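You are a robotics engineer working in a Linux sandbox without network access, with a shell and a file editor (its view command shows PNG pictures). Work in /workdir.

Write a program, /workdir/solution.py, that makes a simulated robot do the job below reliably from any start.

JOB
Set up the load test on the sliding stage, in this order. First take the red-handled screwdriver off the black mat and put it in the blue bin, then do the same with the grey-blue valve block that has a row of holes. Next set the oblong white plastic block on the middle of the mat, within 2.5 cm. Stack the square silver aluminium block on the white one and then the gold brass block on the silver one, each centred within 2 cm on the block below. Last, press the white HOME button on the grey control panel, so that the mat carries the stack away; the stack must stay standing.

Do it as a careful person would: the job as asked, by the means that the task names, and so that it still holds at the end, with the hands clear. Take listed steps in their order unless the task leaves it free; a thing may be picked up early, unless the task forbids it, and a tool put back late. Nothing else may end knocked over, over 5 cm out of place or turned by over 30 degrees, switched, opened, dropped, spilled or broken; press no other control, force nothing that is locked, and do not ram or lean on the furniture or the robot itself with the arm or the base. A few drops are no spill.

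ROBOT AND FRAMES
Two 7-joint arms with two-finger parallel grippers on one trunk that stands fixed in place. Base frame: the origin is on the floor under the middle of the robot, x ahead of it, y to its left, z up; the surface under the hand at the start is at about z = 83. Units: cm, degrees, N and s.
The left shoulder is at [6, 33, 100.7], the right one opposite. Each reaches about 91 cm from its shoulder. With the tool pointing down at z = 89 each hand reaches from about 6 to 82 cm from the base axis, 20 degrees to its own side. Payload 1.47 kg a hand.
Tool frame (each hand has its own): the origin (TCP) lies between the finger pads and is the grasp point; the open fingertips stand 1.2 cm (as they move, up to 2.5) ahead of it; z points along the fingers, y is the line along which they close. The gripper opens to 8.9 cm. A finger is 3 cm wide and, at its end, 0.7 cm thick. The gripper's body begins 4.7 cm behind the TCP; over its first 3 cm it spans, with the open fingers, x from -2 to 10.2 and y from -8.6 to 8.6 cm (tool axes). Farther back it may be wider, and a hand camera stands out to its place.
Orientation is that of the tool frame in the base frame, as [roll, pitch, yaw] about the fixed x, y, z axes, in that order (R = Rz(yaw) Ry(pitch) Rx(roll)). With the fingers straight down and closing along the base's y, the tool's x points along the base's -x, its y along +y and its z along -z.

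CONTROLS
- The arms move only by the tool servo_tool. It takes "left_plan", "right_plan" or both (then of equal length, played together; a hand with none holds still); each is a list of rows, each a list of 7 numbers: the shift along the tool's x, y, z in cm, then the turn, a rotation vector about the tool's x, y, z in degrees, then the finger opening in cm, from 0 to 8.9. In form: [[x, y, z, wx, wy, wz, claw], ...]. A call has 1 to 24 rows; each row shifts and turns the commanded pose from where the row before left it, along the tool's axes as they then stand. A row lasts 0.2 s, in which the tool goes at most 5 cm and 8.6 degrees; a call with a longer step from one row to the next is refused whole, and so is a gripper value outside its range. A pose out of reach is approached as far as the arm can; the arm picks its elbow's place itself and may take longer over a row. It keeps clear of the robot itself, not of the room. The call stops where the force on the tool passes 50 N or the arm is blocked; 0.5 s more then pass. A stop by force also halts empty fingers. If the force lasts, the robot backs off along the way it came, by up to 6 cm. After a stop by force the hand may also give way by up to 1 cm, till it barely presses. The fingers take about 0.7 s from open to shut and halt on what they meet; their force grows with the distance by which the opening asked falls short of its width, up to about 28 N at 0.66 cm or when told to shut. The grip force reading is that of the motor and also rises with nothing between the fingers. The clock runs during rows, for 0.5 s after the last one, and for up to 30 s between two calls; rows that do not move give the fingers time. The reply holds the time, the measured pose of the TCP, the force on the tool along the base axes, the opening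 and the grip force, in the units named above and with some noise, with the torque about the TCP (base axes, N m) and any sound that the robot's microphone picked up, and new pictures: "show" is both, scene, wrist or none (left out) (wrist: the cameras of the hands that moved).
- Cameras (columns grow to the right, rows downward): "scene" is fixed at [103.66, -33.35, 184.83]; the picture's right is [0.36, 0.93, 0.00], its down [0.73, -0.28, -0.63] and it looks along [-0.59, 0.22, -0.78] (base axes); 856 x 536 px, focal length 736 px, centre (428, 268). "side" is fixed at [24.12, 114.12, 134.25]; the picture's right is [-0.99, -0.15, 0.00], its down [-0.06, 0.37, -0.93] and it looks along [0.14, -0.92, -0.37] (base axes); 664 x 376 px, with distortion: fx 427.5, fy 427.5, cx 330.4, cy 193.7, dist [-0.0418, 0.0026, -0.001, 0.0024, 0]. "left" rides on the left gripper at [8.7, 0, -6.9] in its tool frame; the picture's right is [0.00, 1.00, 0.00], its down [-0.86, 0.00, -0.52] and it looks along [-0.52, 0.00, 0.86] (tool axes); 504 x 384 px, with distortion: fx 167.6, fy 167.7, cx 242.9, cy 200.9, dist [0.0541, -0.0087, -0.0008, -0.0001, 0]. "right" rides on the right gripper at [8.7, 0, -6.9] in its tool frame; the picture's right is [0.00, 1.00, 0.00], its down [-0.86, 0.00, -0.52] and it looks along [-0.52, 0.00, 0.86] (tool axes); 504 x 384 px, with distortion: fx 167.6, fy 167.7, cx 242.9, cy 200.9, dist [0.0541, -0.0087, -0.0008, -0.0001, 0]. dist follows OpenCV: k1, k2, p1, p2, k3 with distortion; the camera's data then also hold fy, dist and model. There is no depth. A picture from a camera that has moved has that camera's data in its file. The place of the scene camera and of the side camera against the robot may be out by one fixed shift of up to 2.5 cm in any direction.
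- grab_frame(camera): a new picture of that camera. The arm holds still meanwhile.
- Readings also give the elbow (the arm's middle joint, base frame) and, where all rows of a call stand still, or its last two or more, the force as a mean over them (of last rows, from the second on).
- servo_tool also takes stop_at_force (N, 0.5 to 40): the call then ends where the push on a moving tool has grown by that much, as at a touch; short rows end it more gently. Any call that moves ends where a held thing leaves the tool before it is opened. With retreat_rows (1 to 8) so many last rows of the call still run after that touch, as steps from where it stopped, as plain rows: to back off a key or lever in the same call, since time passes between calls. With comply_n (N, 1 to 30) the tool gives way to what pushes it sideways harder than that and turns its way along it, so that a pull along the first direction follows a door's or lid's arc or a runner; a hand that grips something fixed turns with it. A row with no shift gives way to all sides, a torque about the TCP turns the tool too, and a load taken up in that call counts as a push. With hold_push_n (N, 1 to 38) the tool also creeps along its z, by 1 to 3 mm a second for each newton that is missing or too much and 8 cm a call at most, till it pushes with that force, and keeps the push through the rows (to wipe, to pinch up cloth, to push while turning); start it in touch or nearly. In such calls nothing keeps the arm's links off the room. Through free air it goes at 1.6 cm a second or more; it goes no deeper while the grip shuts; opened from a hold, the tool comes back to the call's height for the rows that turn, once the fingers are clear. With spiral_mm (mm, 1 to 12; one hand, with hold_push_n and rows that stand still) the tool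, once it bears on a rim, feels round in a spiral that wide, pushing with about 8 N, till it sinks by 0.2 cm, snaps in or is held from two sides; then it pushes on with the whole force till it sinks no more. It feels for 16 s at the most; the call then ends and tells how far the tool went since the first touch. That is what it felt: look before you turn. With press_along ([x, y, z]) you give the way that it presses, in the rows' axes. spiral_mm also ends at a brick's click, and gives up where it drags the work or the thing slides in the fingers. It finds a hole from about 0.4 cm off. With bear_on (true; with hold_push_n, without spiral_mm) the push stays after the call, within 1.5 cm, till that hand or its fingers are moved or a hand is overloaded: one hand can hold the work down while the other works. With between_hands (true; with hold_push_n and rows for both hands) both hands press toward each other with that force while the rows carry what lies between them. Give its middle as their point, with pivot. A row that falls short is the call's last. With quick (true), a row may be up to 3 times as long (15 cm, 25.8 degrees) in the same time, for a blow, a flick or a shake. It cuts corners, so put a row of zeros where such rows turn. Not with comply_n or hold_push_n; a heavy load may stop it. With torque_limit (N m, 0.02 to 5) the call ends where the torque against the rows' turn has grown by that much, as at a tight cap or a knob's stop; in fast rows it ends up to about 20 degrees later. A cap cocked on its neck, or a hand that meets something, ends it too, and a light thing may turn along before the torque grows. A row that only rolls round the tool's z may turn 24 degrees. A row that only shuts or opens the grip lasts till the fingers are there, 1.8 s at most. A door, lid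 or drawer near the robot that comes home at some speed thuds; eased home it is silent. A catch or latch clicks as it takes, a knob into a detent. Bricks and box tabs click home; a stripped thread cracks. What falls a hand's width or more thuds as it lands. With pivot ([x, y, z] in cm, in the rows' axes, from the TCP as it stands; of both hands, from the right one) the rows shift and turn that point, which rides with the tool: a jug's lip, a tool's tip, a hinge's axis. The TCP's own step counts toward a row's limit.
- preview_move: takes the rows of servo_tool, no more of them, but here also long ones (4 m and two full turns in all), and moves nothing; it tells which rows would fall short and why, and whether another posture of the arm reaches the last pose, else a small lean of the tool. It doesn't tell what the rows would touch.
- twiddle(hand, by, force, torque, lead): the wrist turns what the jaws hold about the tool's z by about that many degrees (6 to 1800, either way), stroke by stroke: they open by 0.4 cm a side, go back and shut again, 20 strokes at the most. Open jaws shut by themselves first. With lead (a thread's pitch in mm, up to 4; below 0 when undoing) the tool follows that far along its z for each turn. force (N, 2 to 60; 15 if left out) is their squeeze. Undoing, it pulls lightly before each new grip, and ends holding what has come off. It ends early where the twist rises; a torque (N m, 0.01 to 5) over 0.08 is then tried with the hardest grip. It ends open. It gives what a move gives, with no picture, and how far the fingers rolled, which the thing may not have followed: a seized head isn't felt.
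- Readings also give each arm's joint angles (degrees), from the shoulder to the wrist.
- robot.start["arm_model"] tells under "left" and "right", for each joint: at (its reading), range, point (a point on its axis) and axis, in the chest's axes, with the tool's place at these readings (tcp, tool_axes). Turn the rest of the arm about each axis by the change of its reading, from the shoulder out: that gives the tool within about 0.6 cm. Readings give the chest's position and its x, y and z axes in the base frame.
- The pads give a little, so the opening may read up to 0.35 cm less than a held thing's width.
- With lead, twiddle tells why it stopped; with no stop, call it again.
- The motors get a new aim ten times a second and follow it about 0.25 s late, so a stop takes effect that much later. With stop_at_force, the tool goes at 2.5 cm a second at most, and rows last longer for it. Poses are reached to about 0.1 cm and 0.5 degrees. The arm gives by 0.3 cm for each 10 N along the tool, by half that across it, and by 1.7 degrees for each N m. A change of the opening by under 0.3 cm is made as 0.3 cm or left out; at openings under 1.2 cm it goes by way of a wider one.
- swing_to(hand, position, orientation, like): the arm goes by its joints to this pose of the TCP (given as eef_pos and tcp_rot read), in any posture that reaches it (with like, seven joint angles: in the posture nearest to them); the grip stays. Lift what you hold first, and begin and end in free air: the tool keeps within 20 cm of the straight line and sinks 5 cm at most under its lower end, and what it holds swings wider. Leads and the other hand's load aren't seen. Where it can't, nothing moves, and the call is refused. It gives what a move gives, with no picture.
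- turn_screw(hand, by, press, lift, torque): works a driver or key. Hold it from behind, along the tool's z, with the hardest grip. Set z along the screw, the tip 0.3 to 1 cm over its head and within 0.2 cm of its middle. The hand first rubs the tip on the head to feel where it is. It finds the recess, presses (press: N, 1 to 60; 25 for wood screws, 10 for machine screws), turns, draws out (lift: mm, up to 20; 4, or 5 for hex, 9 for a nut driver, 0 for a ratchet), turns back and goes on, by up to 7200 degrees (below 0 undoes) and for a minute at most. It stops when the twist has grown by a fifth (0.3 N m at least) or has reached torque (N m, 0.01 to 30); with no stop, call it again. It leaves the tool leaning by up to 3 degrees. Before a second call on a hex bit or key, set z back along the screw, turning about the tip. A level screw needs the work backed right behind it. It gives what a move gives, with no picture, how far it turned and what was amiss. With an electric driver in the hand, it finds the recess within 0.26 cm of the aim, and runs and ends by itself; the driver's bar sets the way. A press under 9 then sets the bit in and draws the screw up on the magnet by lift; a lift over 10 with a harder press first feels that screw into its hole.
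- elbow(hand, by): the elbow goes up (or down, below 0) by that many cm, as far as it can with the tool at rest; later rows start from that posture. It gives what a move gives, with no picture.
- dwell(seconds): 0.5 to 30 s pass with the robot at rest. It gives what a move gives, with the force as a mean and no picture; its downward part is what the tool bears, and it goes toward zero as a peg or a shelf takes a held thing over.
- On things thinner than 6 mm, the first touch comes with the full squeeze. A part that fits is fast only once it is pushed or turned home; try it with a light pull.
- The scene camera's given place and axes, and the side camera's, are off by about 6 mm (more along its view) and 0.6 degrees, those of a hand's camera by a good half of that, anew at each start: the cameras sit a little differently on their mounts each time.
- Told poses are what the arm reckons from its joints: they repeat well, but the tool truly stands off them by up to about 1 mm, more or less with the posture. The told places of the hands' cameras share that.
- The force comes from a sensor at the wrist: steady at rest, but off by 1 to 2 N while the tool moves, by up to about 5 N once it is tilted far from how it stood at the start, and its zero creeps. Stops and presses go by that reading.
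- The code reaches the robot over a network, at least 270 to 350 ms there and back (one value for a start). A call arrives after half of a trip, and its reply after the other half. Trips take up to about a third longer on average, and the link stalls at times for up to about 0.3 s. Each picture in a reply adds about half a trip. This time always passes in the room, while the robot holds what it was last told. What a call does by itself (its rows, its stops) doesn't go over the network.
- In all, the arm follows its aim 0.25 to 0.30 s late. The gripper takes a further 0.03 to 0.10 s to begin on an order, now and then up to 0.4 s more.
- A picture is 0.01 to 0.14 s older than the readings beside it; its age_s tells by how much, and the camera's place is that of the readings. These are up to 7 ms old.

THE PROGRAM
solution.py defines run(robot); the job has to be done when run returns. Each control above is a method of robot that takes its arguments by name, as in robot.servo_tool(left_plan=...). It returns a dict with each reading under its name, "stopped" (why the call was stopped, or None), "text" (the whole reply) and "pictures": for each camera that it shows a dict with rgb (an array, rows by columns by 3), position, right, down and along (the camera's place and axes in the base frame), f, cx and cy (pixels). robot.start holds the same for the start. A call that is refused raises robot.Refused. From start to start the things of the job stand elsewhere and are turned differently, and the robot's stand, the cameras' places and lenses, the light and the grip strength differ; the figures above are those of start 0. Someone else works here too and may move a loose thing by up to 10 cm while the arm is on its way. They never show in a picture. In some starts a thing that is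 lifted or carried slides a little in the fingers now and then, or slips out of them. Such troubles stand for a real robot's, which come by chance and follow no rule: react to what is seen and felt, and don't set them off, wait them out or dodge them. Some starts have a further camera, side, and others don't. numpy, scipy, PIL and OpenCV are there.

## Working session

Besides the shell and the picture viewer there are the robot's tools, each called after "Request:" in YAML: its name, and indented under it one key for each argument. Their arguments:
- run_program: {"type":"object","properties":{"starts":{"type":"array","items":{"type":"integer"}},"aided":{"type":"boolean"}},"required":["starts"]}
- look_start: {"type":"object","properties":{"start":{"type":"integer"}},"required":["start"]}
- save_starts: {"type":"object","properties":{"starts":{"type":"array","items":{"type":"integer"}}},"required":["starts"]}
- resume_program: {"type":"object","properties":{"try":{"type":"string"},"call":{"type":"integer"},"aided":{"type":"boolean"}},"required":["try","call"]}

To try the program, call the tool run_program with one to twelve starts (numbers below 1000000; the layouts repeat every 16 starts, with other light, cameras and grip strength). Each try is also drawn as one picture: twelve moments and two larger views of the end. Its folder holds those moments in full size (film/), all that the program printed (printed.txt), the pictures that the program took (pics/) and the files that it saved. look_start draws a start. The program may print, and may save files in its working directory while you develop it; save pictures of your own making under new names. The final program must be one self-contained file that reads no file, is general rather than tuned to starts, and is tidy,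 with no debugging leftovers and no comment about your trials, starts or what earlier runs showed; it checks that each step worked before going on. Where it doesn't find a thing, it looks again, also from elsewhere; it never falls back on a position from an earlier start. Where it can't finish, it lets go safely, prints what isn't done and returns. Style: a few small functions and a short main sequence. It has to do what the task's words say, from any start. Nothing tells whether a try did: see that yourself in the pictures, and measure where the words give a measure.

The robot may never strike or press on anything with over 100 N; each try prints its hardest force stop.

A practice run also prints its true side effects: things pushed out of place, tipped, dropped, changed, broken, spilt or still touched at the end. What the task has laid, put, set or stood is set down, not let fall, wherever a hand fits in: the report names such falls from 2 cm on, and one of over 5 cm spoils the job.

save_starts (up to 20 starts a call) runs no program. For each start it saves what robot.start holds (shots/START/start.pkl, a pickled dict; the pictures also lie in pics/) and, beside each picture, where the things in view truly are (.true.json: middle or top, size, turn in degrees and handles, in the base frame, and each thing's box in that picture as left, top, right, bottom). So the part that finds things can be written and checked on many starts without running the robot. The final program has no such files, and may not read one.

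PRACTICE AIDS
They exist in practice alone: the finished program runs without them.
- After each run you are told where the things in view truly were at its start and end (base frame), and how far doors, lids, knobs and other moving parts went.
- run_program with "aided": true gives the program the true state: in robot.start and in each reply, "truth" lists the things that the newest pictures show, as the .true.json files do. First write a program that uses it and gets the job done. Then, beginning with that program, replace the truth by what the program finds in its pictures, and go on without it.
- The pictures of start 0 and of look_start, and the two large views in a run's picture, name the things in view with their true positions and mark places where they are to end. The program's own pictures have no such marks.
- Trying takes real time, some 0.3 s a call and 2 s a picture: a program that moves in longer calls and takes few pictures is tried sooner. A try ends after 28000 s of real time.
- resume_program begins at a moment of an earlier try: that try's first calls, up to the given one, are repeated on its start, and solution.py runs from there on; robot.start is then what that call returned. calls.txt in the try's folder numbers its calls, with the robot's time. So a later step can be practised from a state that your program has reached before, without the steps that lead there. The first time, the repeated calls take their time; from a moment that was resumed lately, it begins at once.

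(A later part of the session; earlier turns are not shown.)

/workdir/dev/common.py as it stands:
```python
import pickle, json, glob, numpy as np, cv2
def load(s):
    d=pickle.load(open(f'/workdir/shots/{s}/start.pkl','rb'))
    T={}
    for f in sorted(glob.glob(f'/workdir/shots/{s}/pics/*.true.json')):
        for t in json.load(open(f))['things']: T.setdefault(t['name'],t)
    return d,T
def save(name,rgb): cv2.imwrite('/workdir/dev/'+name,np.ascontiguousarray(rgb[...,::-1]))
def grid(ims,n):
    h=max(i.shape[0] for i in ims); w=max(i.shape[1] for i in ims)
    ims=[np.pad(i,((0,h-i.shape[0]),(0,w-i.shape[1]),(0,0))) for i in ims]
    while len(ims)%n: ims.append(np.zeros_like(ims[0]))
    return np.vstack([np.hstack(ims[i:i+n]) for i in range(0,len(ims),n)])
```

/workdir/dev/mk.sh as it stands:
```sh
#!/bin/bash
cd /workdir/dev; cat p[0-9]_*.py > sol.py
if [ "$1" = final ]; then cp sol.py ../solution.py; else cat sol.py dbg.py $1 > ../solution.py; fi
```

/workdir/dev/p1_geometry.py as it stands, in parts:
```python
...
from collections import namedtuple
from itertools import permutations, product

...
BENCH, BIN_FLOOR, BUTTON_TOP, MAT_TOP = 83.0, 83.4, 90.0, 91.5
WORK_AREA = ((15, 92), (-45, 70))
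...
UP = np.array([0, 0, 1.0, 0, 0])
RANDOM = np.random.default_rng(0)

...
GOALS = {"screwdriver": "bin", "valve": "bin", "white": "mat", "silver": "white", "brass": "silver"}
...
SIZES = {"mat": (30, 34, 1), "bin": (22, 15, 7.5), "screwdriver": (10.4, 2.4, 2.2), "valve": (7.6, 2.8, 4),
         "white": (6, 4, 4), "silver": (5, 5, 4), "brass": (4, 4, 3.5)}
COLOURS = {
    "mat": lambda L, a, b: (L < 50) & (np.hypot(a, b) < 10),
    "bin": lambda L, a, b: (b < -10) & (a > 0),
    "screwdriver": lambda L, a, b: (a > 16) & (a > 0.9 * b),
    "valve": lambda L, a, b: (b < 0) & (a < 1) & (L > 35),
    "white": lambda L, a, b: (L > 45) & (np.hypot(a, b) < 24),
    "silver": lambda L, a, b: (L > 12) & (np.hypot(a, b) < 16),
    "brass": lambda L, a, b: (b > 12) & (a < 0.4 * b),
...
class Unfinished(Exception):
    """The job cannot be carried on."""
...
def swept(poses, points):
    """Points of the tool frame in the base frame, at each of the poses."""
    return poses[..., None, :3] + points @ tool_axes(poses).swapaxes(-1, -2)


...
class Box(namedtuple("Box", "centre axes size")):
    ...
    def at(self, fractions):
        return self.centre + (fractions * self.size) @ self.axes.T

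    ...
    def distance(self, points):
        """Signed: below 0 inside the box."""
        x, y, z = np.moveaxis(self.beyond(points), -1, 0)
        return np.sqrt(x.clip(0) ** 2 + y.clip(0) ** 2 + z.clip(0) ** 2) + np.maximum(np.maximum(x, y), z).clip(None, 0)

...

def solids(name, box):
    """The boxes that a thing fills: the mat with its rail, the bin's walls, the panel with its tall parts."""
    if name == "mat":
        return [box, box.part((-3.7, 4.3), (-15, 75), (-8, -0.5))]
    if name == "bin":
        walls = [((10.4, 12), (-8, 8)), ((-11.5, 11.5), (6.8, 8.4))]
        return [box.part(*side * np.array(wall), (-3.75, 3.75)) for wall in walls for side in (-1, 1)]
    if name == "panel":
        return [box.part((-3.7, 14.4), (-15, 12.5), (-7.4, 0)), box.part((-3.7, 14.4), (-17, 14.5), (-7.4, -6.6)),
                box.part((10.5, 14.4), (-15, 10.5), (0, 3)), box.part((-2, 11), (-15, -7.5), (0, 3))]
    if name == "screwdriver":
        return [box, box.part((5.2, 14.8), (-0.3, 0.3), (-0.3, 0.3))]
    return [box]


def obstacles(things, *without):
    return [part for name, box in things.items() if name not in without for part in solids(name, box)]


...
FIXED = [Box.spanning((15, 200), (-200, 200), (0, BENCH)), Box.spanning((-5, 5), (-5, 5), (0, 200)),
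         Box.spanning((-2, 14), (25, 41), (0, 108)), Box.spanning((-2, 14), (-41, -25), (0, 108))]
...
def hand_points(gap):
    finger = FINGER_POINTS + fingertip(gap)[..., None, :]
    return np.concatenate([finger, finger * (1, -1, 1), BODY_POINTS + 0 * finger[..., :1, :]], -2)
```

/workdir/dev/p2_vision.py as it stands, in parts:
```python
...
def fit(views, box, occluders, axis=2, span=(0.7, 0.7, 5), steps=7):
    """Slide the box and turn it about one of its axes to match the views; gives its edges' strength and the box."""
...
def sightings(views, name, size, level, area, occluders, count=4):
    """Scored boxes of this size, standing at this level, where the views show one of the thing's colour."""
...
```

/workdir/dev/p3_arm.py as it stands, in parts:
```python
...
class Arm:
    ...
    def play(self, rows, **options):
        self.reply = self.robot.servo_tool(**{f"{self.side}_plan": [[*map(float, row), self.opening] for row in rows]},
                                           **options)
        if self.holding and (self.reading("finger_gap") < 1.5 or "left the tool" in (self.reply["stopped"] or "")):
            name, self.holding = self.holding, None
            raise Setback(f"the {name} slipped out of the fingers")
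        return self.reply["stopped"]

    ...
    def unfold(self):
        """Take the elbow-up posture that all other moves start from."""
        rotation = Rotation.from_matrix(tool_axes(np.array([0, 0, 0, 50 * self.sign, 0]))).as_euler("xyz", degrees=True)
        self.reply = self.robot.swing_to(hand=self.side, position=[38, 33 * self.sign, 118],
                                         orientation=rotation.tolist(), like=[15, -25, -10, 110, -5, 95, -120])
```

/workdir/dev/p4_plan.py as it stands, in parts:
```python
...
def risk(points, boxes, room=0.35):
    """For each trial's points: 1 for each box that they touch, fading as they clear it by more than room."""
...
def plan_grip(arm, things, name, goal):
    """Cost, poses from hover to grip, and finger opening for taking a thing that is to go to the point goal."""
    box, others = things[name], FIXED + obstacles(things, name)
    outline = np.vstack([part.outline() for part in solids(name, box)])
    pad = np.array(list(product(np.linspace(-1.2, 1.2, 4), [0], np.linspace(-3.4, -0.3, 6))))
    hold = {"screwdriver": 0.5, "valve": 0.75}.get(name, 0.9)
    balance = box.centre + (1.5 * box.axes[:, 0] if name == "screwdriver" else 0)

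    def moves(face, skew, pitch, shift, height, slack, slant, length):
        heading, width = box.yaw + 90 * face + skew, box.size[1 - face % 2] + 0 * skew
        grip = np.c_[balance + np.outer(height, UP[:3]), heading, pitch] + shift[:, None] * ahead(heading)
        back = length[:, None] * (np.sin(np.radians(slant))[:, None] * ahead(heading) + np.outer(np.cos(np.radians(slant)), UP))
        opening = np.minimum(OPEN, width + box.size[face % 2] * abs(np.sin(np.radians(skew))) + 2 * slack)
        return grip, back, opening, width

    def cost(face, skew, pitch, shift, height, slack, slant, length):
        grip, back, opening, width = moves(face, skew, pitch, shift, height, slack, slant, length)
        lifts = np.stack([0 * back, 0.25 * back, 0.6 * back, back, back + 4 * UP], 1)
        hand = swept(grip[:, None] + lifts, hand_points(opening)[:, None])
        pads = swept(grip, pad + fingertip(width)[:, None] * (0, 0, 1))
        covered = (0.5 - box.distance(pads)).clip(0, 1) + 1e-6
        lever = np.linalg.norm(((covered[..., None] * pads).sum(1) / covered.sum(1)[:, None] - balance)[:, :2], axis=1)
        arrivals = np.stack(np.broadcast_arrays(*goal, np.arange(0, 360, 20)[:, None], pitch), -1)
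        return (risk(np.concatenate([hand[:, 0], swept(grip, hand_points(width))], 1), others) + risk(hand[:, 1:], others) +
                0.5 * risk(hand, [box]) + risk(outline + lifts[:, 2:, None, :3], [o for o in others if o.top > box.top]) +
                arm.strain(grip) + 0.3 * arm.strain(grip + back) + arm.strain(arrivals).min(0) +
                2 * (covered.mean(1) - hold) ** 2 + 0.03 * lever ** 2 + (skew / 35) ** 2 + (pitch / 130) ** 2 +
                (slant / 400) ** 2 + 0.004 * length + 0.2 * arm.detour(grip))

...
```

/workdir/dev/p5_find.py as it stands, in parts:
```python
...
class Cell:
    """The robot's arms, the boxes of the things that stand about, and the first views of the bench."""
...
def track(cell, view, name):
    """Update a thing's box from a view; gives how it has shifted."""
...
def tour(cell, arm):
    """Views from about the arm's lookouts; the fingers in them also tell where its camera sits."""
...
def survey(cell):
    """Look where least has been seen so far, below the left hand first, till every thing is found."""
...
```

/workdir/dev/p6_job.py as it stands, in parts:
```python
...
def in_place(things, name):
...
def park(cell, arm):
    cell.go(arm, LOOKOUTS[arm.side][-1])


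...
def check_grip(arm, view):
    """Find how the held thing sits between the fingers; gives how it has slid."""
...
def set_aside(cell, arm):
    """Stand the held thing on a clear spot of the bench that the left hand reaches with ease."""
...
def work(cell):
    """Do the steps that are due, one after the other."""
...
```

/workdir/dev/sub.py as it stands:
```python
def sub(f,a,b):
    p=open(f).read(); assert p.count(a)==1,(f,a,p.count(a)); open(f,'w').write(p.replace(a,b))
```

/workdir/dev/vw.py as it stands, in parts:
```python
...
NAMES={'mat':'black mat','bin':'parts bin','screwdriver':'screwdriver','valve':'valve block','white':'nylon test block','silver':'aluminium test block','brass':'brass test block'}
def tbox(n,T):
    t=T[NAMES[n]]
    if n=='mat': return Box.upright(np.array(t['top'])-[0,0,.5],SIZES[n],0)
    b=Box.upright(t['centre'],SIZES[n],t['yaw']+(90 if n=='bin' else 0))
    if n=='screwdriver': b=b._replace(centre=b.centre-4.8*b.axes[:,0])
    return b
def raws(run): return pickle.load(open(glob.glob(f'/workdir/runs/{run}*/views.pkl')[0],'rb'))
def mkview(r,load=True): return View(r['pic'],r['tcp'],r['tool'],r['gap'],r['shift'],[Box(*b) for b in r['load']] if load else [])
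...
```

```bash
cd /workdir/dev && cat p5_find.py p6_job.py dbg.py
```

```text
# ---------------------------------------------------------------- finding things

# High poses that overlook the bench; each arm rests at its last one.
LOOKOUTS = {"right": np.array([(38, -20, 114, -30, 0), (32, -42, 112, -90, 0), (30, -48, 116, -80, 0)], float),
            "left": np.array([(42, 5, 112, 160, -20), (42, -12, 110, 45, 0), (36, 5, 110, 20, 0), (40, 30, 114, 110, 0),
                              (42, 42, 114, 55, 0)], float)}


class Cell:
    """The robot's arms, the boxes of the things that stand about, and the first views of the bench."""

    def __init__(self, robot):
        self.left, self.right = self.arms = Arm(robot, "left"), Arm(robot, "right")
        self.things, self.overview, self.found_before = {}, [], set()

    def missing(self):
        return [name for name in SIZES if name not in [*self.things, self.left.holding, self.right.holding]]

    def go(self, arm, pose):
        arm.move(route(arm, self.things, pose), stride=3 if arm.holding else 4.5)


def candidates(cell, views, name):
    """Scored boxes for a thing: near its last place if that is known, otherwise on anything it may stand on."""
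    things, others, sizes = cell.things, obstacles(cell.things, name), [SIZES[name]]
    if name in things:
        yield fit(views, things[name], others)
        places, sizes = [(things[name].foot, around(things[name], 11 + things[name].size[0] / 2))], [things[name].size]
    else:
        places = [(MAT_TOP - 1 if name == "mat" else BENCH, WORK_AREA)]
        places += [(things[below].top, around(things[below], 3 + things[below].size[1] / 2))
                   for below in ("mat", "white", "silver") if below in things and name in GOALS]
        if name in cell.found_before and name in GOALS and name != "screwdriver":
            sizes = {size for size in permutations(SIZES[name]) if size[0] >= size[1]}
    for (level, area), size in product(places, sizes):
        yield from sightings(views, name, size, level, area, others)


def identify(cell, views, names):
    """Update the boxes of these things, the best matches first; one that doesn't show where it should is lost."""
    things = cell.things
    names = [name for name in names if name not in things or
             np.sum([edge_weights(view, things[name], obstacles(things, name)) for view in views]) > 0.25]
    found = [(score, name, box) for name in names for score, box in candidates(cell, views, name)]
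    for name in names:
        things.pop(name, None)
    for score, name, box in sorted(found, key=lambda sighting: -sighting[0]):
        taken = name in GOALS and any(things[other].distance(box.centre) < 0.5 for other in GOALS if other in things)
        if score > 0.55 and name not in things and not taken:
            things[name] = align_handle(views, box, obstacles(things)) if name == "screwdriver" else box
            cell.found_before.add(name)


def look_over(cell, arm, spots, wanted, *without):
    cell.go(arm, plan_view(arm, cell.things, spots, wanted, *without))
    return arm.look()


def track(cell, view, name):
    """Update a thing's box from a view; gives how it has shifted."""
    before = cell.things[name]
    identify(cell, [view], [name])
    if name not in cell.things:
        raise Setback(f"the {name} is not where it was")
    return cell.things[name].centre - before.centre


def inspect(cell, arm, name):
    """Look closely at a thing and update its box."""
    spots = cell.things[name].at(TOP_FACE * (1.4, 1.6, 1))
    track(cell, look_over(cell, arm, spots, np.ones(len(spots)), name), name)


def tour(cell, arm):
    """Views from about the arm's lookouts; the fingers in them also tell where its camera sits."""
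    views = []
    for pose in LOOKOUTS[arm.side]:
        cell.go(arm, pose + RANDOM.uniform(-1, 1, 5) * (2, 2, 0, 10, 5))
        views.append(arm.look())
    shift = camera_shift(views)
    arm.camera_shift = arm.camera_shift + shift
    for view in views:
        view.eye = view.eye + view.tool @ shift
    return views


def explore(cell):
    """Find the panel, the mat and the bin from high above; gives the views."""
    cell.overview += tour(cell, cell.right) + tour(cell, cell.left)
    cell.things["panel"] = find_panel(cell.overview, ((10, 60), (-70, -10)))
    identify(cell, cell.overview, ["mat"])
    identify(cell, cell.overview, ["bin"])
    if "mat" not in cell.things:
        raise Setback("the mat was not found")
    return list(cell.overview)


def survey(cell):
    """Look where least has been seen so far, below the left hand first, till every thing is found."""
    things, focus = cell.things, cell.left.pose()[:2]
    views = [] if "mat" in things and "panel" in things else explore(cell)
    spots = np.vstack([ground(((22, 85), (-35, 65)), BENCH + 4, 4).reshape(-1, 3),
                       ground(around(things["mat"], 14), MAT_TOP + 4, 4).reshape(-1, 3)])
    spots = spots[solids("mat", things["mat"])[1].distance(spots) > 2]
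    interest = np.where(spots[:, 0] < things["mat"].centre[0] + 3, 0.05, 0.01)
    interest += (not views) * np.exp(-(np.linalg.norm(spots[:, :2] - focus, axis=1) / 12) ** 2)
    for _ in range(4):
        for _ in range(3):
            seen = sum(view.weight(spots, obstacles(things)) for view in views)
            views.append(look_over(cell, cell.left, spots, interest * np.exp(-2.5 * seen)))
        identify(cell, views, [name for name in SIZES if name in things] + cell.missing())
        identify(cell, views, cell.missing())
        if not cell.missing():
            return
    raise Unfinished(f"the {' and the '.join(cell.missing())} could not be found")


# ---------------------------------------------------------------- the job

def in_place(things, name):
    box, below = things.get(name), things.get(GOALS[name])
    if box is None or below is None:
        return False
    if GOALS[name] == "bin":
        return all(below.distance(part.centre) < 0 for part in solids(name, box))
    return abs(box.foot - below.top) < 0.5 and apart(box, below) < 1.2


def park(cell, arm):
    cell.go(arm, LOOKOUTS[arm.side][-1])


def take(cell, arm, name, goal):
    """Grip a thing that is to go to the point goal, and lift it."""
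    for _ in range(3):
        _, (hover, grip), arm.opening = plan_grip(arm, cell.things, name, goal)
        cell.go(arm, hover)
        shift = track(cell, arm.look(), name)
        if np.linalg.norm(shift) < 0.8:
            break
    box, opening = cell.things[name], arm.opening
    try:
        arm.move([grip + [*shift, 0, 0]], stride=0.5, stop_at_force=8)
        held = box.turned(wrapped(grip[3] - box.yaw, 90)).seen_from(*arm.frame())
        arm.set_fingers(0)
        if abs(arm.reading("finger_gap") - abs(held.axes[1]) @ held.size) > 0.6:
            arm.set_fingers(opening)
            raise Setback(f"the fingers did not close on the {name}")
        arm.holding, arm.held = name, held._replace(centre=held.centre * (1, 0, 1))
        del cell.things[name]
    finally:
        arm.move([hover], stride=1.5)


def check_grip(arm, view):
    """Find how the held thing sits between the fingers; gives how it has slid."""
    before = arm.held.carried(view.tcp, view.tool)
    load, view.load = view.load, []
    score, box = fit([view], before, [], abs(arm.held.axes[1]).argmax(), (1.2, 1.2, 12), 11)
    view.load = load
    if score < 0.5 or arm.holding == "screwdriver":
        return np.zeros(3)
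    arm.held = box.seen_from(view.tcp, view.tool)
    return box.centre - before.centre


def set_down(arm, things, level, way):
    """Lower the held thing along the way till it touches, let go and draw back."""
    try:
        if not arm.steer(way[1:4], stride=0.5, stop_at_force=6):
            arm.steer([*way[4:], way[-1] - 2.2 * UP], stride=0.25, stop_at_force=4)
        box = arm.held.carried(*arm.frame())
        if not -1.2 < box.foot - level < 1.7:
            arm.missed.append(way[-1])
            raise Setback(f"the {arm.holding} did not come to rest where it should")
        things[arm.holding] = Box.upright([*box.centre[:2], level + box.size[2] / 2], box.size, box.yaw)
        arm.holding = None
        arm.set_fingers(min(OPEN, arm.reading("finger_gap") + 1.4))
    finally:
        arm.move([pose for pose in way[::-1] if pose[2] > arm.pose()[2]] or way[:1], stride=1.5)


def deliver(cell, arm):
    """Put the held thing where it belongs, and look at it there."""
    things, name, target = cell.things, arm.holding, GOALS[arm.holding]
    for _ in range(3):
        below = things[target]
        if target == "bin":
            level = BIN_FLOOR
            _, way = plan_set_down(arm, things, level, around(below, 9),
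                                   lambda points: 5 * below.distance(points).max(1).clip(0), roomy=False)
        else:
            level = below.top
            _, way = plan_set_down(arm, things, level, around(below, 0),
                                   lambda points: np.ptp(points @ things["mat"].axes, axis=1) @ (0.15, 0.07, 0))
        cell.go(arm, way[0])
        view = arm.look()
        shift = track(cell, view, target) - check_grip(arm, view)
        if np.linalg.norm(shift[:2]) < 0.8:
            break
    set_down(arm, things, level, way + [*shift, 0, 0])
    inspect(cell, arm, name)


def set_aside(cell, arm):
    """Stand the held thing on a clear spot of the bench that the left hand reaches with ease."""
    def wish(points):
        bare = colour_share(cell.overview, points * (1, 1, 0) + (0, 0, BENCH), COLOURS["wood"], [])
        return 3 * (1 - bare.mean(1)) + risk(points, obstacles(cell.things), 3)

    _, way = plan_set_down(arm, cell.things, BENCH, ((30, 50), (-15, 25)), wish)
    cell.go(arm, way[0])
    set_down(arm, cell.things, BENCH, way + [*-check_grip(arm, arm.look()), 0, 0])


def fetch(cell, name):
    """Take a thing into the left hand, or first clear what lies on it or bring it within that hand's reach."""
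    things, left, right = cell.things, cell.left, cell.right
    inspect(cell, left, name)
    on_top = [other for other in GOALS if things[other].foot > things[name].centre[2] and apart(things[other], things[name]) < 4]
    goal, relay = np.r_[things[GOALS[name]].centre[:2], things[GOALS[name]].top + 6], np.array([40, 0, 92])
    if on_top:
        take(cell, left, max(on_top, key=lambda other: things[other].top), relay)
        set_aside(cell, left)
    elif (cost := plan_grip(left, things, name, goal)[0]) > 1.5 and plan_grip(right, things, name, relay)[0] < cost - 1:
        park(cell, left)
        take(cell, right, name, relay)
        set_aside(cell, right)
        park(cell, right)
    else:
        take(cell, left, name, goal)


def press_home(cell):
    """Press HOME with the right hand's shut fingers."""
    things, arm = cell.things, cell.right
    park(cell, cell.left)
    arm.opening = OPEN
    cell.go(arm, np.r_[things["panel"].centre + (0, 0, 9), things["panel"].yaw - 90, 0])
    home = things["panel"] = find_panel([arm.look()], around(things["panel"], 12))
    arm.set_fingers(0)
    over = np.r_[home.centre + (0, 0, fingertip(0.0)[2] + 1), home.yaw - 90, 0]
    arm.move([over], stride=1.5)
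    arm.steer([over - 2.3 * UP], stride=0.2, stop_at_force=8)
    arm.move([over + 6 * UP], stride=1.5)
    park(cell, arm)


def watch_stage(cell):
    """Wait for the mat to come to rest, and see that it has carried the stack away standing."""
    things, arm, start = cell.things, cell.left, cell.things["mat"]
    for _ in range(10):
        arm.robot.dwell(seconds=3)
        before = things["mat"]
        area = (around(start, 20)[0], (start.centre[1] - 22, start.centre[1] + 85))
        things["mat"] = max(sightings([arm.look()], "mat", start.size, start.foot, area, []), key=lambda s: s[0])[1]
        if apart(things["mat"], before) < 1:
            break
    if apart(things["mat"], start) < 10:
        things["mat"] = start
        raise Setback("the mat did not move")
    for name in STACK:
        things[name] = things[name]._replace(centre=things[name].centre + things["mat"].centre - start.centre)
    spots = np.vstack([things[name].outline() for name in STACK])
    identify(cell, [look_over(cell, arm, spots, np.ones(len(spots)), *STACK)], STACK)
    park(cell, arm)
    if not all(name in things for name in STACK):
        raise Unfinished("the stack did not stay standing")


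def work(cell):
    """Do the steps that are due, one after the other."""
    for _ in range(25):
        due = next((name for name in GOALS if not in_place(cell.things, name)), None)
        if cell.right.holding:
            set_aside(cell, cell.right)
            park(cell, cell.right)
        elif cell.left.holding:
            (deliver if cell.left.holding == due else set_aside)(cell, cell.left)
        elif due:
            fetch(cell, due)
        else:
            press_home(cell)
            return watch_stage(cell)
    raise Unfinished("the things would not stay in place")


def run(robot):
    cell = Cell(robot)
    for arm in cell.arms:
        arm.unfold()
    for _ in range(20):
        try:
            survey(cell)
            work(cell)
            return
        except Setback as setback:
            print(f"Looking again: {setback}")
        except Unfinished as reason:
            print(f"Not done: {reason}")
            return


# ================================================================ dev logging
import pickle as _pk, time as _tm, traceback as _tb
np.set_printoptions(precision=2, suppress=True, linewidth=170)
_N = {'mat': 'black mat', 'bin': 'parts bin', 'screwdriver': 'screwdriver', 'valve': 'valve block', 'white': 'nylon test block', 'silver': 'aluminium test block', 'brass': 'brass test block'}
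_T, _LOG, _VIEWS, _NOW = {}, open('log.txt', 'w'), [], [0]
def _log(*a): print(f'[{_NOW[0]:.0f}]', *a, file=_LOG, flush=True)
def _tc(n):
    t = _T.get(_N[n])
    if t is None: return None
    if n == 'mat': return np.array(t['top']) - [0, 0, .5], 0
    c, y = np.array(t['centre'], float), t['yaw'] + (90 if n == 'bin' else 0)
    if n == 'screwdriver': c = c - 4.8 * turn(2, y)[:, 0]
    return c, y
def _err(n, b):
    t = _tc(n)
    if t is None: return b.centre
    return f"{b.centre - t[0]} {wrapped(b.yaw - t[1], 360 if n == 'screwdriver' else 90 if n in ('silver', 'brass') else 180):.0f}"
_play = Arm.play
def _p(self, rows, **o):
    try: return _play(self, rows, **o)
    finally:
        r = self.reply; _NOW[0] = r['time_s']
        for t in (r.get('truth') or []): _T[t['name']] = t
        if 0:
            t = _T[_N[self.holding]]; tcp, tool = self.frame(); _log('    held', len(rows), (t['centre'] - tcp) @ tool, 'tilt', t.get('tilt'), 'z', tcp[2], any(x['name'] == t['name'] for x in r['truth']))
        if r['stopped']: _log('  stop:', r['stopped'][15:75], self.pose(), 'F', self.reading('wrist_force'), 'gap', self.reading('finger_gap'))
Arm.play = _p
_look = Arm.look
def _l(self):
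    v = _look(self); _VIEWS.append(dict(pic=v.picture, tcp=v.tcp, tool=v.tool, gap=v.gap, side=self.side, load=[tuple(b) for b in self.load()], shift=self.camera_shift, truth=dict(_T), t=_NOW[0]))
    _log(f'  view {len(_VIEWS) - 1}', self.side, self.pose().round(), self.reading('joint angles').round()); return v
Arm.look = _l
_cands = candidates
def candidates(cell, views, name):
    out = list(_cands(cell, views, name)); s = sorted(out, key=lambda x: -x[0])
    far = [x for x in s if apart(x[1], s[0][1]) > 2.5][:1]
    _log(f'  see {name} n={len(views)}', ' | '.join(f'{q:.2f} {_err(name, b)}' + ('' if tuple(b.size) == SIZES[name] else f' {b.size}') for q, b in s[:1] + far)); return out
def _wrap(name, show):
    f = globals()[name]
    def g(*a, **k):
        t0 = _tm.process_time(); r = f(*a, **k); _log(name, show(r, *a), f'({_tm.process_time() - t0:.0f}s)'); return r
    globals()[name] = g
_wrap('plan_grip', lambda r, arm, th, n, goal: f'{arm.side} {n} {r[0]:.2f} {r[1][1][:3] - th[n].centre} {r[1][1][3:]} back {(r[1][0] - r[1][1])[:3]} open {r[2]:.1f}')
_wrap('plan_set_down', lambda r, arm, *a: f'{arm.holding} {r[0]:.2f} rest {r[1][-1]} low {r[1][3] - r[1][-1]}')
_wrap('check_grip', lambda r, arm, v: f'{r} held {arm.held.centre} err {_err(arm.holding, arm.held.carried(v.tcp, v.tool))}')
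_wrap('take', lambda r, cell, arm, n, g: f"{n} gap {arm.reading('finger_gap')} F {arm.reading('finger_force')}")
_wrap('find_panel', lambda r, *a: f'{r.centre} {r.yaw:.0f}')
_wrap('camera_shift', lambda r, *a: r)
_wrap('survey', lambda r, *a: '')
_run = run
def run(robot):
    try: _run(robot)
    except Exception: _tb.print_exc(file=_LOG); print(_tb.format_exc()[-600:])
    finally: _pk.dump(_VIEWS, open('views.pkl', 'wb')); _log('end', _tm.process_time())
```

```bash
cd /workdir/dev && ls .. ../runs 2>/dev/null | head -50; cat vw.py zm.py tr.py sub.py t2.py
```

```text
..:
dev
pics
runs
shots
solution.py
start0

../runs:
003_start3
004_start0
005_start12
005_start2
005_start3
005_start5
005_start7
005_start8
006_start1
007_start1
007_start6
008_start0
008_start3
import pickle,sys
from common import *
from sol import *
np.set_printoptions(precision=2,suppress=True,linewidth=170)
NAMES={'mat':'black mat','bin':'parts bin','screwdriver':'screwdriver','valve':'valve block','white':'nylon test block','silver':'aluminium test block','brass':'brass test block'}
def tbox(n,T):
    t=T[NAMES[n]]
    if n=='mat': return Box.upright(np.array(t['top'])-[0,0,.5],SIZES[n],0)
    b=Box.upright(t['centre'],SIZES[n],t['yaw']+(90 if n=='bin' else 0))
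    if n=='screwdriver': b=b._replace(centre=b.centre-4.8*b.axes[:,0])
    return b
def raws(run): return pickle.load(open(glob.glob(f'/workdir/runs/{run}*/views.pkl')[0],'rb'))
def mkview(r,load=True): return View(r['pic'],r['tcp'],r['tool'],r['gap'],r['shift'],[Box(*b) for b in r['load']] if load else [])
def draw(v,boxes,k=2,crop=None):
    im=cv2.resize((255*(v.picture['rgb']/255.)**0.8).astype(np.uint8),None,fx=k,fy=k,interpolation=cv2.INTER_CUBIC)
    for b,c in boxes:
        for p in v.pixels(b.outline(0.4)): cv2.circle(im,tuple(int(x) for x in (p+0.5)*k),1,c,-1)
    return im
if __name__=='__main__':
    R=raws(sys.argv[1]); ims=[]
    for i in map(int,sys.argv[2:]):
        r=R[i]; v=mkview(r)
        im=draw(v,[(tbox(n,r['truth']),(0,255,0)) for n in NAMES if NAMES[n] in r['truth'] and n!='mat' and not r['load']]+[(b,(255,0,255)) for b in v.load],k=1.25)
        cv2.putText(im,str(i),(5,20),0,.7,(255,255,0),2); ims.append(im)
    save('z.png',grid(ims,3))
from vw import *
R=raws(sys.argv[1]); n=sys.argv[2]; ims=[]
T={}
for i in map(int,sys.argv[3:]):
    r=R[i]; v=mkview(r); b=tbox(n,r['truth'] if NAMES[n] in r['truth'] else R[-1]['truth']); c=v.pixels(b.centre[None])[0]
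    w=max(40,np.ptp(v.pixels(b.outline()),axis=0).max()*0.9); k=200/w
    M=np.array([[-k,0,200+k*c[0]],[0,-k,200+k*c[1]]])
    im=cv2.warpAffine((255*(v.picture['rgb']/255.)**0.6).astype(np.uint8),M,(400,400),flags=cv2.INTER_CUBIC)
    for p in v.pixels(b.outline(20)): cv2.circle(im,tuple(int(x) for x in M@np.r_[p,1]),2,(0,255,0),-1)
    occ=solids('mat',tbox('mat',R[-1]['truth']))
    cv2.putText(im,f'{i} w{edge_weights(v,b,occ).sum():.2f} s{fit([v],b,occ)[0]:.2f}',(5,20),0,.7,(255,255,0),2); ims.append(im)
save('z.png',grid(ims,4))
from vw import *
for run in sys.argv[1:]:
    R=raws(run); last={}
    print(run)
    for i,r in enumerate(R):
        if r['load']: continue
        for n in list(GOALS)+['bin']:
            t=r['truth'].get(NAMES[n])
            if t and (n not in last or np.linalg.norm(np.subtract(t['centre'],last[n]['centre']))>0.5):
                if n in last: print('  ',i,r['t'],n,t['centre'],'yaw',t['yaw'],'tilt',t.get('tilt'),t['size'],t.get('foot_top_z'))
                last[n]=t
def sub(f,a,b):
    p=open(f).read(); assert p.count(a)==1,(f,a,p.count(a)); open(f,'w').write(p.replace(a,b))
from t1 import *
import types
def tthings(s):
    T=dict(load(s)[1])
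    for k in (16,32,48,64,80):
        try:
            for n,v in load(s+k)[1].items(): T.setdefault(n,v)
        except FileNotFoundError: pass
    th={}
    for n in NAMES:
        if NAMES[n] in T: th[n]=tbox(n,T)
    th['mat']=Box.upright(th['mat'].centre,SIZES['mat'],0)
    th['panel']=Box.upright(th['mat'].centre*[1,1,0]+[-37.5,-63.2,BUTTON_TOP],(2,2,0),0)
    return th
def fakearm(s,side='left'):
    return Arm(types.SimpleNamespace(start=load(s)[0]),side)
if __name__=='__main__':
  print(len(hand_points(np.array(5.))))
  for s in map(int,sys.argv[1:]):
    th=tthings(s); arm=fakearm(s)
    for n in list(GOALS)[:int(os.environ.get('N',5))]:
        t0=time.time()
        goal={'screwdriver':np.r_[th['bin'].centre[:2],95],'valve':np.r_[th['bin'].centre[:2],95]}.get(n,np.r_[th['mat'].centre[:2],{'white':98.5,'silver':102.5,'brass':106}.get(n,0)])
        c,way,op=plan_grip(arm,th,n,goal)
        g=way[1]; print(s,n,f'{c:.2f}','grip',g[:3]-th[n].centre,g[3:],'skew',wrapped(g[3]-th[n].yaw,90).round(),'back',(way[0]-g)[:3],f'open {op:.1f}',round(time.time()-t0,1))
        box=th.pop(n)
        if GOALS[n]=='bin':
            arm.holding=n; arm.held=box.turned(wrapped(g[3]-box.yaw,90)).seen_from(g[:3],tool_axes(g)); arm.reply=dict(arm.reply,left_finger_gap=box.size[1])
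            b=th['bin']; t0=time.time()
            c,way=plan_set_down(arm,th,BIN_FLOOR,[(v-10,v+10) for v in b.centre[:2]],lambda p:5*b.distance(p).max(1).clip(0),False)
            th[n]=arm.held.carried(way[-1,:3],tool_axes(way[-1])); arm.holding=None
            print('     put',f'{c:.2f}',(th[n].centre-b.centre)@b.axes,wrapped(th[n].yaw-b.yaw).round(),'low',way[3]-way[-1],'drop',round(th[n].foot-BIN_FLOOR,2),round(time.time()-t0,1))
```

```bash
cd /workdir/dev && grep -n "view\|see silver" ../runs/008_start3/log.txt | head -40; cat > t3.py <<'E'
from vw import *
R=raws('008_start3'); V=[mkview(r) for r in R]
T={}
for r in R: T.update(r['truth'])
th={n:tbox(n,T) for n in NAMES if n!='silver'}; sb=tbox('silver',T); print(sb.centre,th['mat'].centre)
COLOURS['silver']=lambda L,a,b: np.hypot(a,b)<16
for n in (11,14,17,20):
    out=sorted(sightings(V[:n],'silver',SIZES['silver'],BENCH,WORK_AREA,obstacles(th)),key=lambda s:-s[0])
    print(n,[(round(s,2),b.centre.round(1)) for s,b in out], fit(V[:n],sb,obstacles(th))[0])
E
python3 t3.py
```

```text
1:[8]   view 0 right [ 39. -21. 114. -40.   3.] [  23.  -25.   -1.  112.   -3.   91. -118.]
2:[13]   view 1 right [ 34. -42. 112. -89.   4.] [  4. -37. -11. 124. -11.  92. -96.]
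3:[16]   view 2 right [ 31. -50. 116. -89.   2.] [   3.  -35.  -22.  114.  -14.   98. -108.]
5:[22]   view 3 left [ 41.   6. 112. 156. -21.] [  5. -27.  27. 122.  10.  62.   5.]
6:[27]   view 4 left [ 40. -13. 110.  48.   1.] [ 31.  26.  36.  65. -16.  94. -70.]
7:[31]   view 5 left [ 36.   7. 110.  23.   1.] [  10.  -19.   26.  112.    7.   84. -122.]
8:[36]   view 6 left [ 41.  30. 114. 114.   0.] [-14. -24.  15. 111.   6.  92. -66.]
9:[40]   view 7 left [ 41.  42. 114.  64.  -2.] [ -10.  -19.   -4.  108.    0.   93. -130.]
14:[59]   view 8 left [ 35.  53. 100. 307.  11.] [-55. -24.  12. 134.  17.  71.  78.]
15:[64]   view 9 left [ 36.  45.  97. 309.  31.] [-49. -30.   6. 148.  37.  70.  70.]
16:[70]   view 10 left [ 62.  35. 112. 224. -13.] [-26.  10.  31.  84. -15.  78.  51.]
22:[70]   see silver n=11 0.71 [-12.88 -40.18   0.  ] 41 | 0.62 [  2.06 -10.62   8.5 ] -3
24:[70]   see silver n=11 0.70 [-12.86 -40.17   0.  ] 42 | 0.66 [  2.07 -10.63   8.5 ] -4
25:[104]   view 11 left [ 60.  20. 118. 190. -11.] [-18.  14.  43.  71. -16.  90.  32.]
26:[113]   view 12 left [ 27.  27. 109.  34.  15.] [   4.  -63.   13.  144.    1.   88. -135.]
27:[121]   view 13 left [ 43. -22.  98.  78. -11.] [ 28.  39.  40.  71. -18.  69. -38.]
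34:[121]   see silver n=14 0.70 [-12.87 -40.15   0.  ] 42 | 0.60 [  2.07 -10.63   8.5 ] -4
35:[121]   see silver n=14 0.69 [-12.87 -40.15   0.  ] 42 | 0.60 [  2.07 -10.62   8.5 ] -4
36:[155]   view 14 left [36. 16. 98. 27. 29.] [  11.  -40.   31.  152.   -9.   50. -111.]
37:[163]   view 15 left [ 56.  23. 111. 133.   5.] [-14.  14.  33.  76. -11.  96. -29.]
38:[168]   view 16 left [ 53.  12. 114. 125.   1.] [ -7.  12.  38.  75.  -8.  96. -26.]
45:[168]   see silver n=17 0.69 [ 2.06 -8.18  8.5 ] -4 | 0.62 [-13.53 -39.46   0.  ] 42
46:[168]   see silver n=17 0.69 [ 2.06 -8.17  8.5 ] -4 | 0.62 [-13.53 -39.46   0.  ] 42
47:[203]   view 17 left [58.  1. 97. 60. 34.] [ 19.  39.  40.  73. -54.  93. -59.]
48:[209]   view 18 left [ 27. -25.  99.  57.  -4.] [ 30.  40.  60.  76. -32.  79. -36.]
49:[217]   view 19 left [ 25.  22. 118.  26.   5.] [-75.  60. 156. 116. -30. 120. -77.]
56:[217]   see silver n=20 0.70 [ 2.06 -8.17  8.5 ] -4 | 0.63 [-13.53 -39.44   0.  ] 42
57:[217]   see silver n=20 0.70 [ 2.06 -8.17  8.5 ] -4 | 0.63 [-13.53 -39.44   0.  ] 42
[55.6 27.5 85. ] [64.5 26.2 91. ]
11 [(np.float64(0.9), array([56. , 27.3, 85. ])), (np.float64(0.43), array([56.8, -9.9, 85. ])), (np.float64(0.36), array([ 25.2, -28.5,  85. ])), (np.float64(0.36), array([ 40.5, -39.1,  85. ]))] 0.8632104047111204
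14 [(np.float64(0.94), array([55.9, 27.4, 85. ])), (np.float64(0.57), array([ 42.7, -11.3,  85. ])), (np.float64(0.37), array([ 57.4, -10.6,  85. ])), (np.float64(0.33), array([ 25.3, -40.8,  85. ]))] 0.922533544077875
17 [(np.float64(1.02), array([55.9, 27.5, 85. ])), (np.float64(0.35), array([ 57.4, -10.7,  85. ])), (np.float64(0.33), array([ 25.3, -40.8,  85. ])), (np.float64(0.25), array([ 19.3, -30.2,  85. ]))] 1.0202993339083186
20 [(np.float64(0.99), array([55.8, 27.5, 85. ])), (np.float64(0.58), array([ 42.2, -11.9,  85. ])), (np.float64(0.37), array([ 18.5, -39.5,  85. ])), (np.float64(0.34), array([ 57.3, -10.7,  85. ]))] 0.9837075372370458
```

```bash
cd /workdir/dev && cat > e1.py <<'E'
from sub import sub
sub('p1_geometry.py','"silver": lambda L, a, b: (L > 12) & (np.hypot(a, b) < 16),','"silver": lambda L, a, b: np.hypot(a, b) < 16,')
sub('p4_plan.py','''    box, others = things[name], FIXED + obstacles(things, name)
''','''    box = things[name]
    floors = [other for other in FIXED + obstacles(things, name) if other.top < box.foot + 0.5]
    others = [other for other in FIXED + obstacles(things, name) if other.top >= box.foot + 0.5]
''')
sub('p4_plan.py','(1.5 * box.axes[:, 0] if name == "screwdriver" else 0)','(box.axes[:, 0] if name == "screwdriver" else 0)')
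sub('p4_plan.py','''        return (risk(np.concatenate([hand[:, 0], swept(grip, hand_points(width))], 1), others) + risk(hand[:, 1:], others) +
''','''        gripping = np.concatenate([hand[:, 0], swept(grip, hand_points(width))], 1)
        return (risk(gripping, others) + risk(hand[:, 1:], others) + risk(gripping, floors, 0.12) + 0.3 * risk(hand, floors) +
''')
sub('p3_arm.py','''        self.reply = self.robot.servo_tool(**{f"{self.side}_plan": [[*map(float, row), self.opening] for row in rows]},
                                           **options)
''','''        options[f"{self.side}_plan"] = [[*map(float, row), self.opening] for row in rows]
        self.reply = self.robot.servo_tool(**options)
''')
sub('p5_find.py','''        taken = name in GOALS and any(things[other].distance(box.centre) < 0.5 for other in GOALS if other in things)
''','''        taken = name in GOALS and any(overlap(box, things[other]) for other in GOALS if other in things)
''')
sub('p1_geometry.py','''def solids(name, box):''','''def overlap(a, b):
    return min(a.distance(b.at(CORE)).min(), b.distance(a.at(CORE)).min()) < 0


def solids(name, box):''')
sub('p1_geometry.py','''RANDOM = np''','''CORE = np.array(list(product((-0.3, 0, 0.3), repeat=3)))
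RANDOM = np''')
sub('p6_job.py','''        shift = track(cell, view, target) - check_grip(arm, view)
''','''        shift = track(cell, view, target) - check_grip(arm, view)
        if target in GOALS and not in_place(things, target):
            return
''')
sub('p6_job.py','stride=0.2, stop_at_force=8)','stride=0.2, stop_at_force=12)')
sub('p6_job.py','''def run(robot):
    cell = Cell(robot)
    for arm in cell.arms:
        arm.unfold()
    for _ in range(20):
        try:
            survey(cell)
            work(cell)
            return
        except Setback as setback:
            print(f"Looking again: {setback}")
        except Unfinished as reason:
            print(f"Not done: {reason}")
            return
''','''def give_up(cell, reason):
    """Put down what the hands hold, draw them back and say what is left to do."""
    for arm, _ in product(cell.arms, range(3)):
        with suppress(Setback, arm.robot.Refused):
            if arm.holding:
                set_aside(cell, arm)
            park(cell, arm)
    due = [f"the {name} is not in its place" for name in GOALS if not in_place(cell.things, name)]
    print(f"Not done ({reason}): {', '.join(due + ['the stack has not been sent away standing'])}")


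def run(robot):
    cell = Cell(robot)
    try:
        for _ in range(30):
            try:
                survey(cell)
                return work(cell)
            except (Setback, robot.Refused) as setback:
                print(f"Looking again: {setback}")
        raise Unfinished("too many setbacks")
    except Unfinished as reason:
        give_up(cell, reason)
''')
sub('p1_geometry.py','from itertools','from contextlib import suppress\nfrom itertools')
sub('p5_find.py','''    cell.overview += tour(cell, cell.right)''','''    for arm in cell.arms:
        arm.unfold()
    cell.overview += tour(cell, cell.right)''')
E
python3 e1.py && ./mk.sh && python3 t2.py 0 3 7 | cut -c1-170
```

```text
254
0 screwdriver 0.17 grip [ 0.01 -1.15  2.13] [93.21 -1.48] skew 3.0 back [-0.18  3.21  8.05] open 5.6 1.0
     put 0.91 [ 4.14 -1.99 -1.24] 152.0 low [-0.06 -0.24  1.35  0.    2.21] drop 0.96 3.1
0 valve 0.09 grip [-0.   -0.03  1.74] [89.43  6.21] skew -1.0 back [0.02 1.54 8.53] open 5.8 0.9
     put 1.19 [-5.04 -1.82 -0.29] -52.0 low [-0.16 -0.2   1.48  0.    4.48] drop 1.01 3.3
0 white 0.14 grip [ 0.33 -0.67  1.29] [116.12   9.21] skew -3.0 back [ 0.73 -1.48  6.05] open 7.2 2.2
0 silver 0.11 grip [-0.06 -0.08  1.03] [55.89 -0.62] skew -0.0 back [0.95 1.4  5.76] open 7.8 2.2
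0 brass 0.16 grip [-0.05  0.12  1.35] [114.2   -3.06] skew -1.0 back [ 0.35 -0.78  6.27] open 6.6 2.0
3 screwdriver 0.13 grip [-0.   -0.82  2.09] [90.17  0.25] skew 0.0 back [-0.01  2.4   5.65] open 5.4 1.0
     put 0.92 [ 4.11  1.49 -1.  ] -154.0 low [ 0.2  -0.    1.53  0.    4.47] drop 1.2 3.4
3 valve 0.08 grip [-0.   -0.06  1.76] [89.89  2.48] skew -0.0 back [0.   1.69 6.78] open 5.8 0.9
     put 0.95 [-5.43  1.24 -0.31] -153.0 low [-0.38  0.    1.58  0.    6.16] drop 0.99 3.3
3 white 0.12 grip [ 0.09 -0.09  0.88] [135.41   0.42] skew -1.0 back [-1.65  1.63  8.83] open 8.5 2.4
3 silver 2.61 grip [-0.63 -0.12  2.93] [191.02  -1.01] skew 7.0 back [-11.09  -2.16   0.  ] open 7.0 2.3
3 brass 0.16 grip [0.11 0.08 1.32] [36.28  2.42] skew 1.0 back [-2.54 -1.87  5.38] open 6.9 2.1
7 screwdriver 0.12 grip [ 0.   -0.92  2.07] [88.7  -0.87] skew -1.0 back [0.02 1.03 6.8 ] open 5.6 1.1
     put 1.00 [-3.95 -1.43 -1.  ] 27.0 low [ 0.84  0.54  5.76  0.   23.59] drop 1.2 3.7
7 valve 0.09 grip [-0.    0.12  1.79] [90.03  0.62] skew 0.0 back [ 0.   -1.63  9.4 ] open 5.8 1.0
     put 2.28 [-2.58 -0.8  -1.3 ] 28.0 low [ 1.56  1.06  1.2   0.   -0.05] drop 0.0 3.6
7 white 0.19 grip [0.25 0.18 0.99] [216.2    9.62] skew 2.0 back [2.79 2.04 5.54] open 8.7 2.6
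7 silver 0.35 grip [-0.82 -0.28  1.26] [-161.22  -45.39] skew -1.0 back [-6.28 -2.13  2.22] open 7.9 2.5
7 brass 0.14 grip [0.   0.   1.24] [59.81 -0.17] skew 1.0 back [-1.06 -1.83  5.61] open 7.1 2.3
```

```bash
cd /workdir/dev && python3 - <<'E'
from sub import sub
sub('p4_plan.py','{"screwdriver": 0.5, "valve": 0.75}.get(name, 0.9)','{"screwdriver": 0.65, "valve": 0.75}.get(name, 0.95)')
sub('p4_plan.py','2 * (covered.mean(1) - hold) ** 2','4 * (covered.mean(1) - hold) ** 2')
E
./mk.sh && python3 t2.py 3 | cut -c1-170
```

```text
254
3 screwdriver 0.30 grip [-0.03 -0.7   1.82] [94.85 -0.6 ] skew 5.0 back [-0.27  3.18  5.46] open 6.2 1.1
     put 1.05 [ 4.08 -2.   -1.  ] 151.0 low [ 0.41 -0.6   4.02  0.   15.17] drop 1.2 3.6
3 valve 0.10 grip [ 0.   -0.04  1.66] [90.89  1.35] skew 1.0 back [ 0.03 -2.07  9.72] open 5.9 1.0
     put 0.96 [-5.3  -1.61 -0.38] 139.0 low [ 0.04 -0.09  1.4   0.    3.07] drop 0.92 3.5
3 white 0.11 grip [-0.07 -0.08  1.06] [47.48 -0.65] skew 1.0 back [0.96 1.05 6.7 ] open 7.1 2.5
3 silver 1.79 grip [-0.66  0.02  0.57] [178.53 -65.  ] skew -5.0 back [-9.58  0.25  0.  ] open 7.9 2.5
3 brass 0.22 grip [-0.05  0.08  1.12] [123.42   0.  ] skew -2.0 back [-1.21  1.84  6.57] open 7.1 2.3
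```

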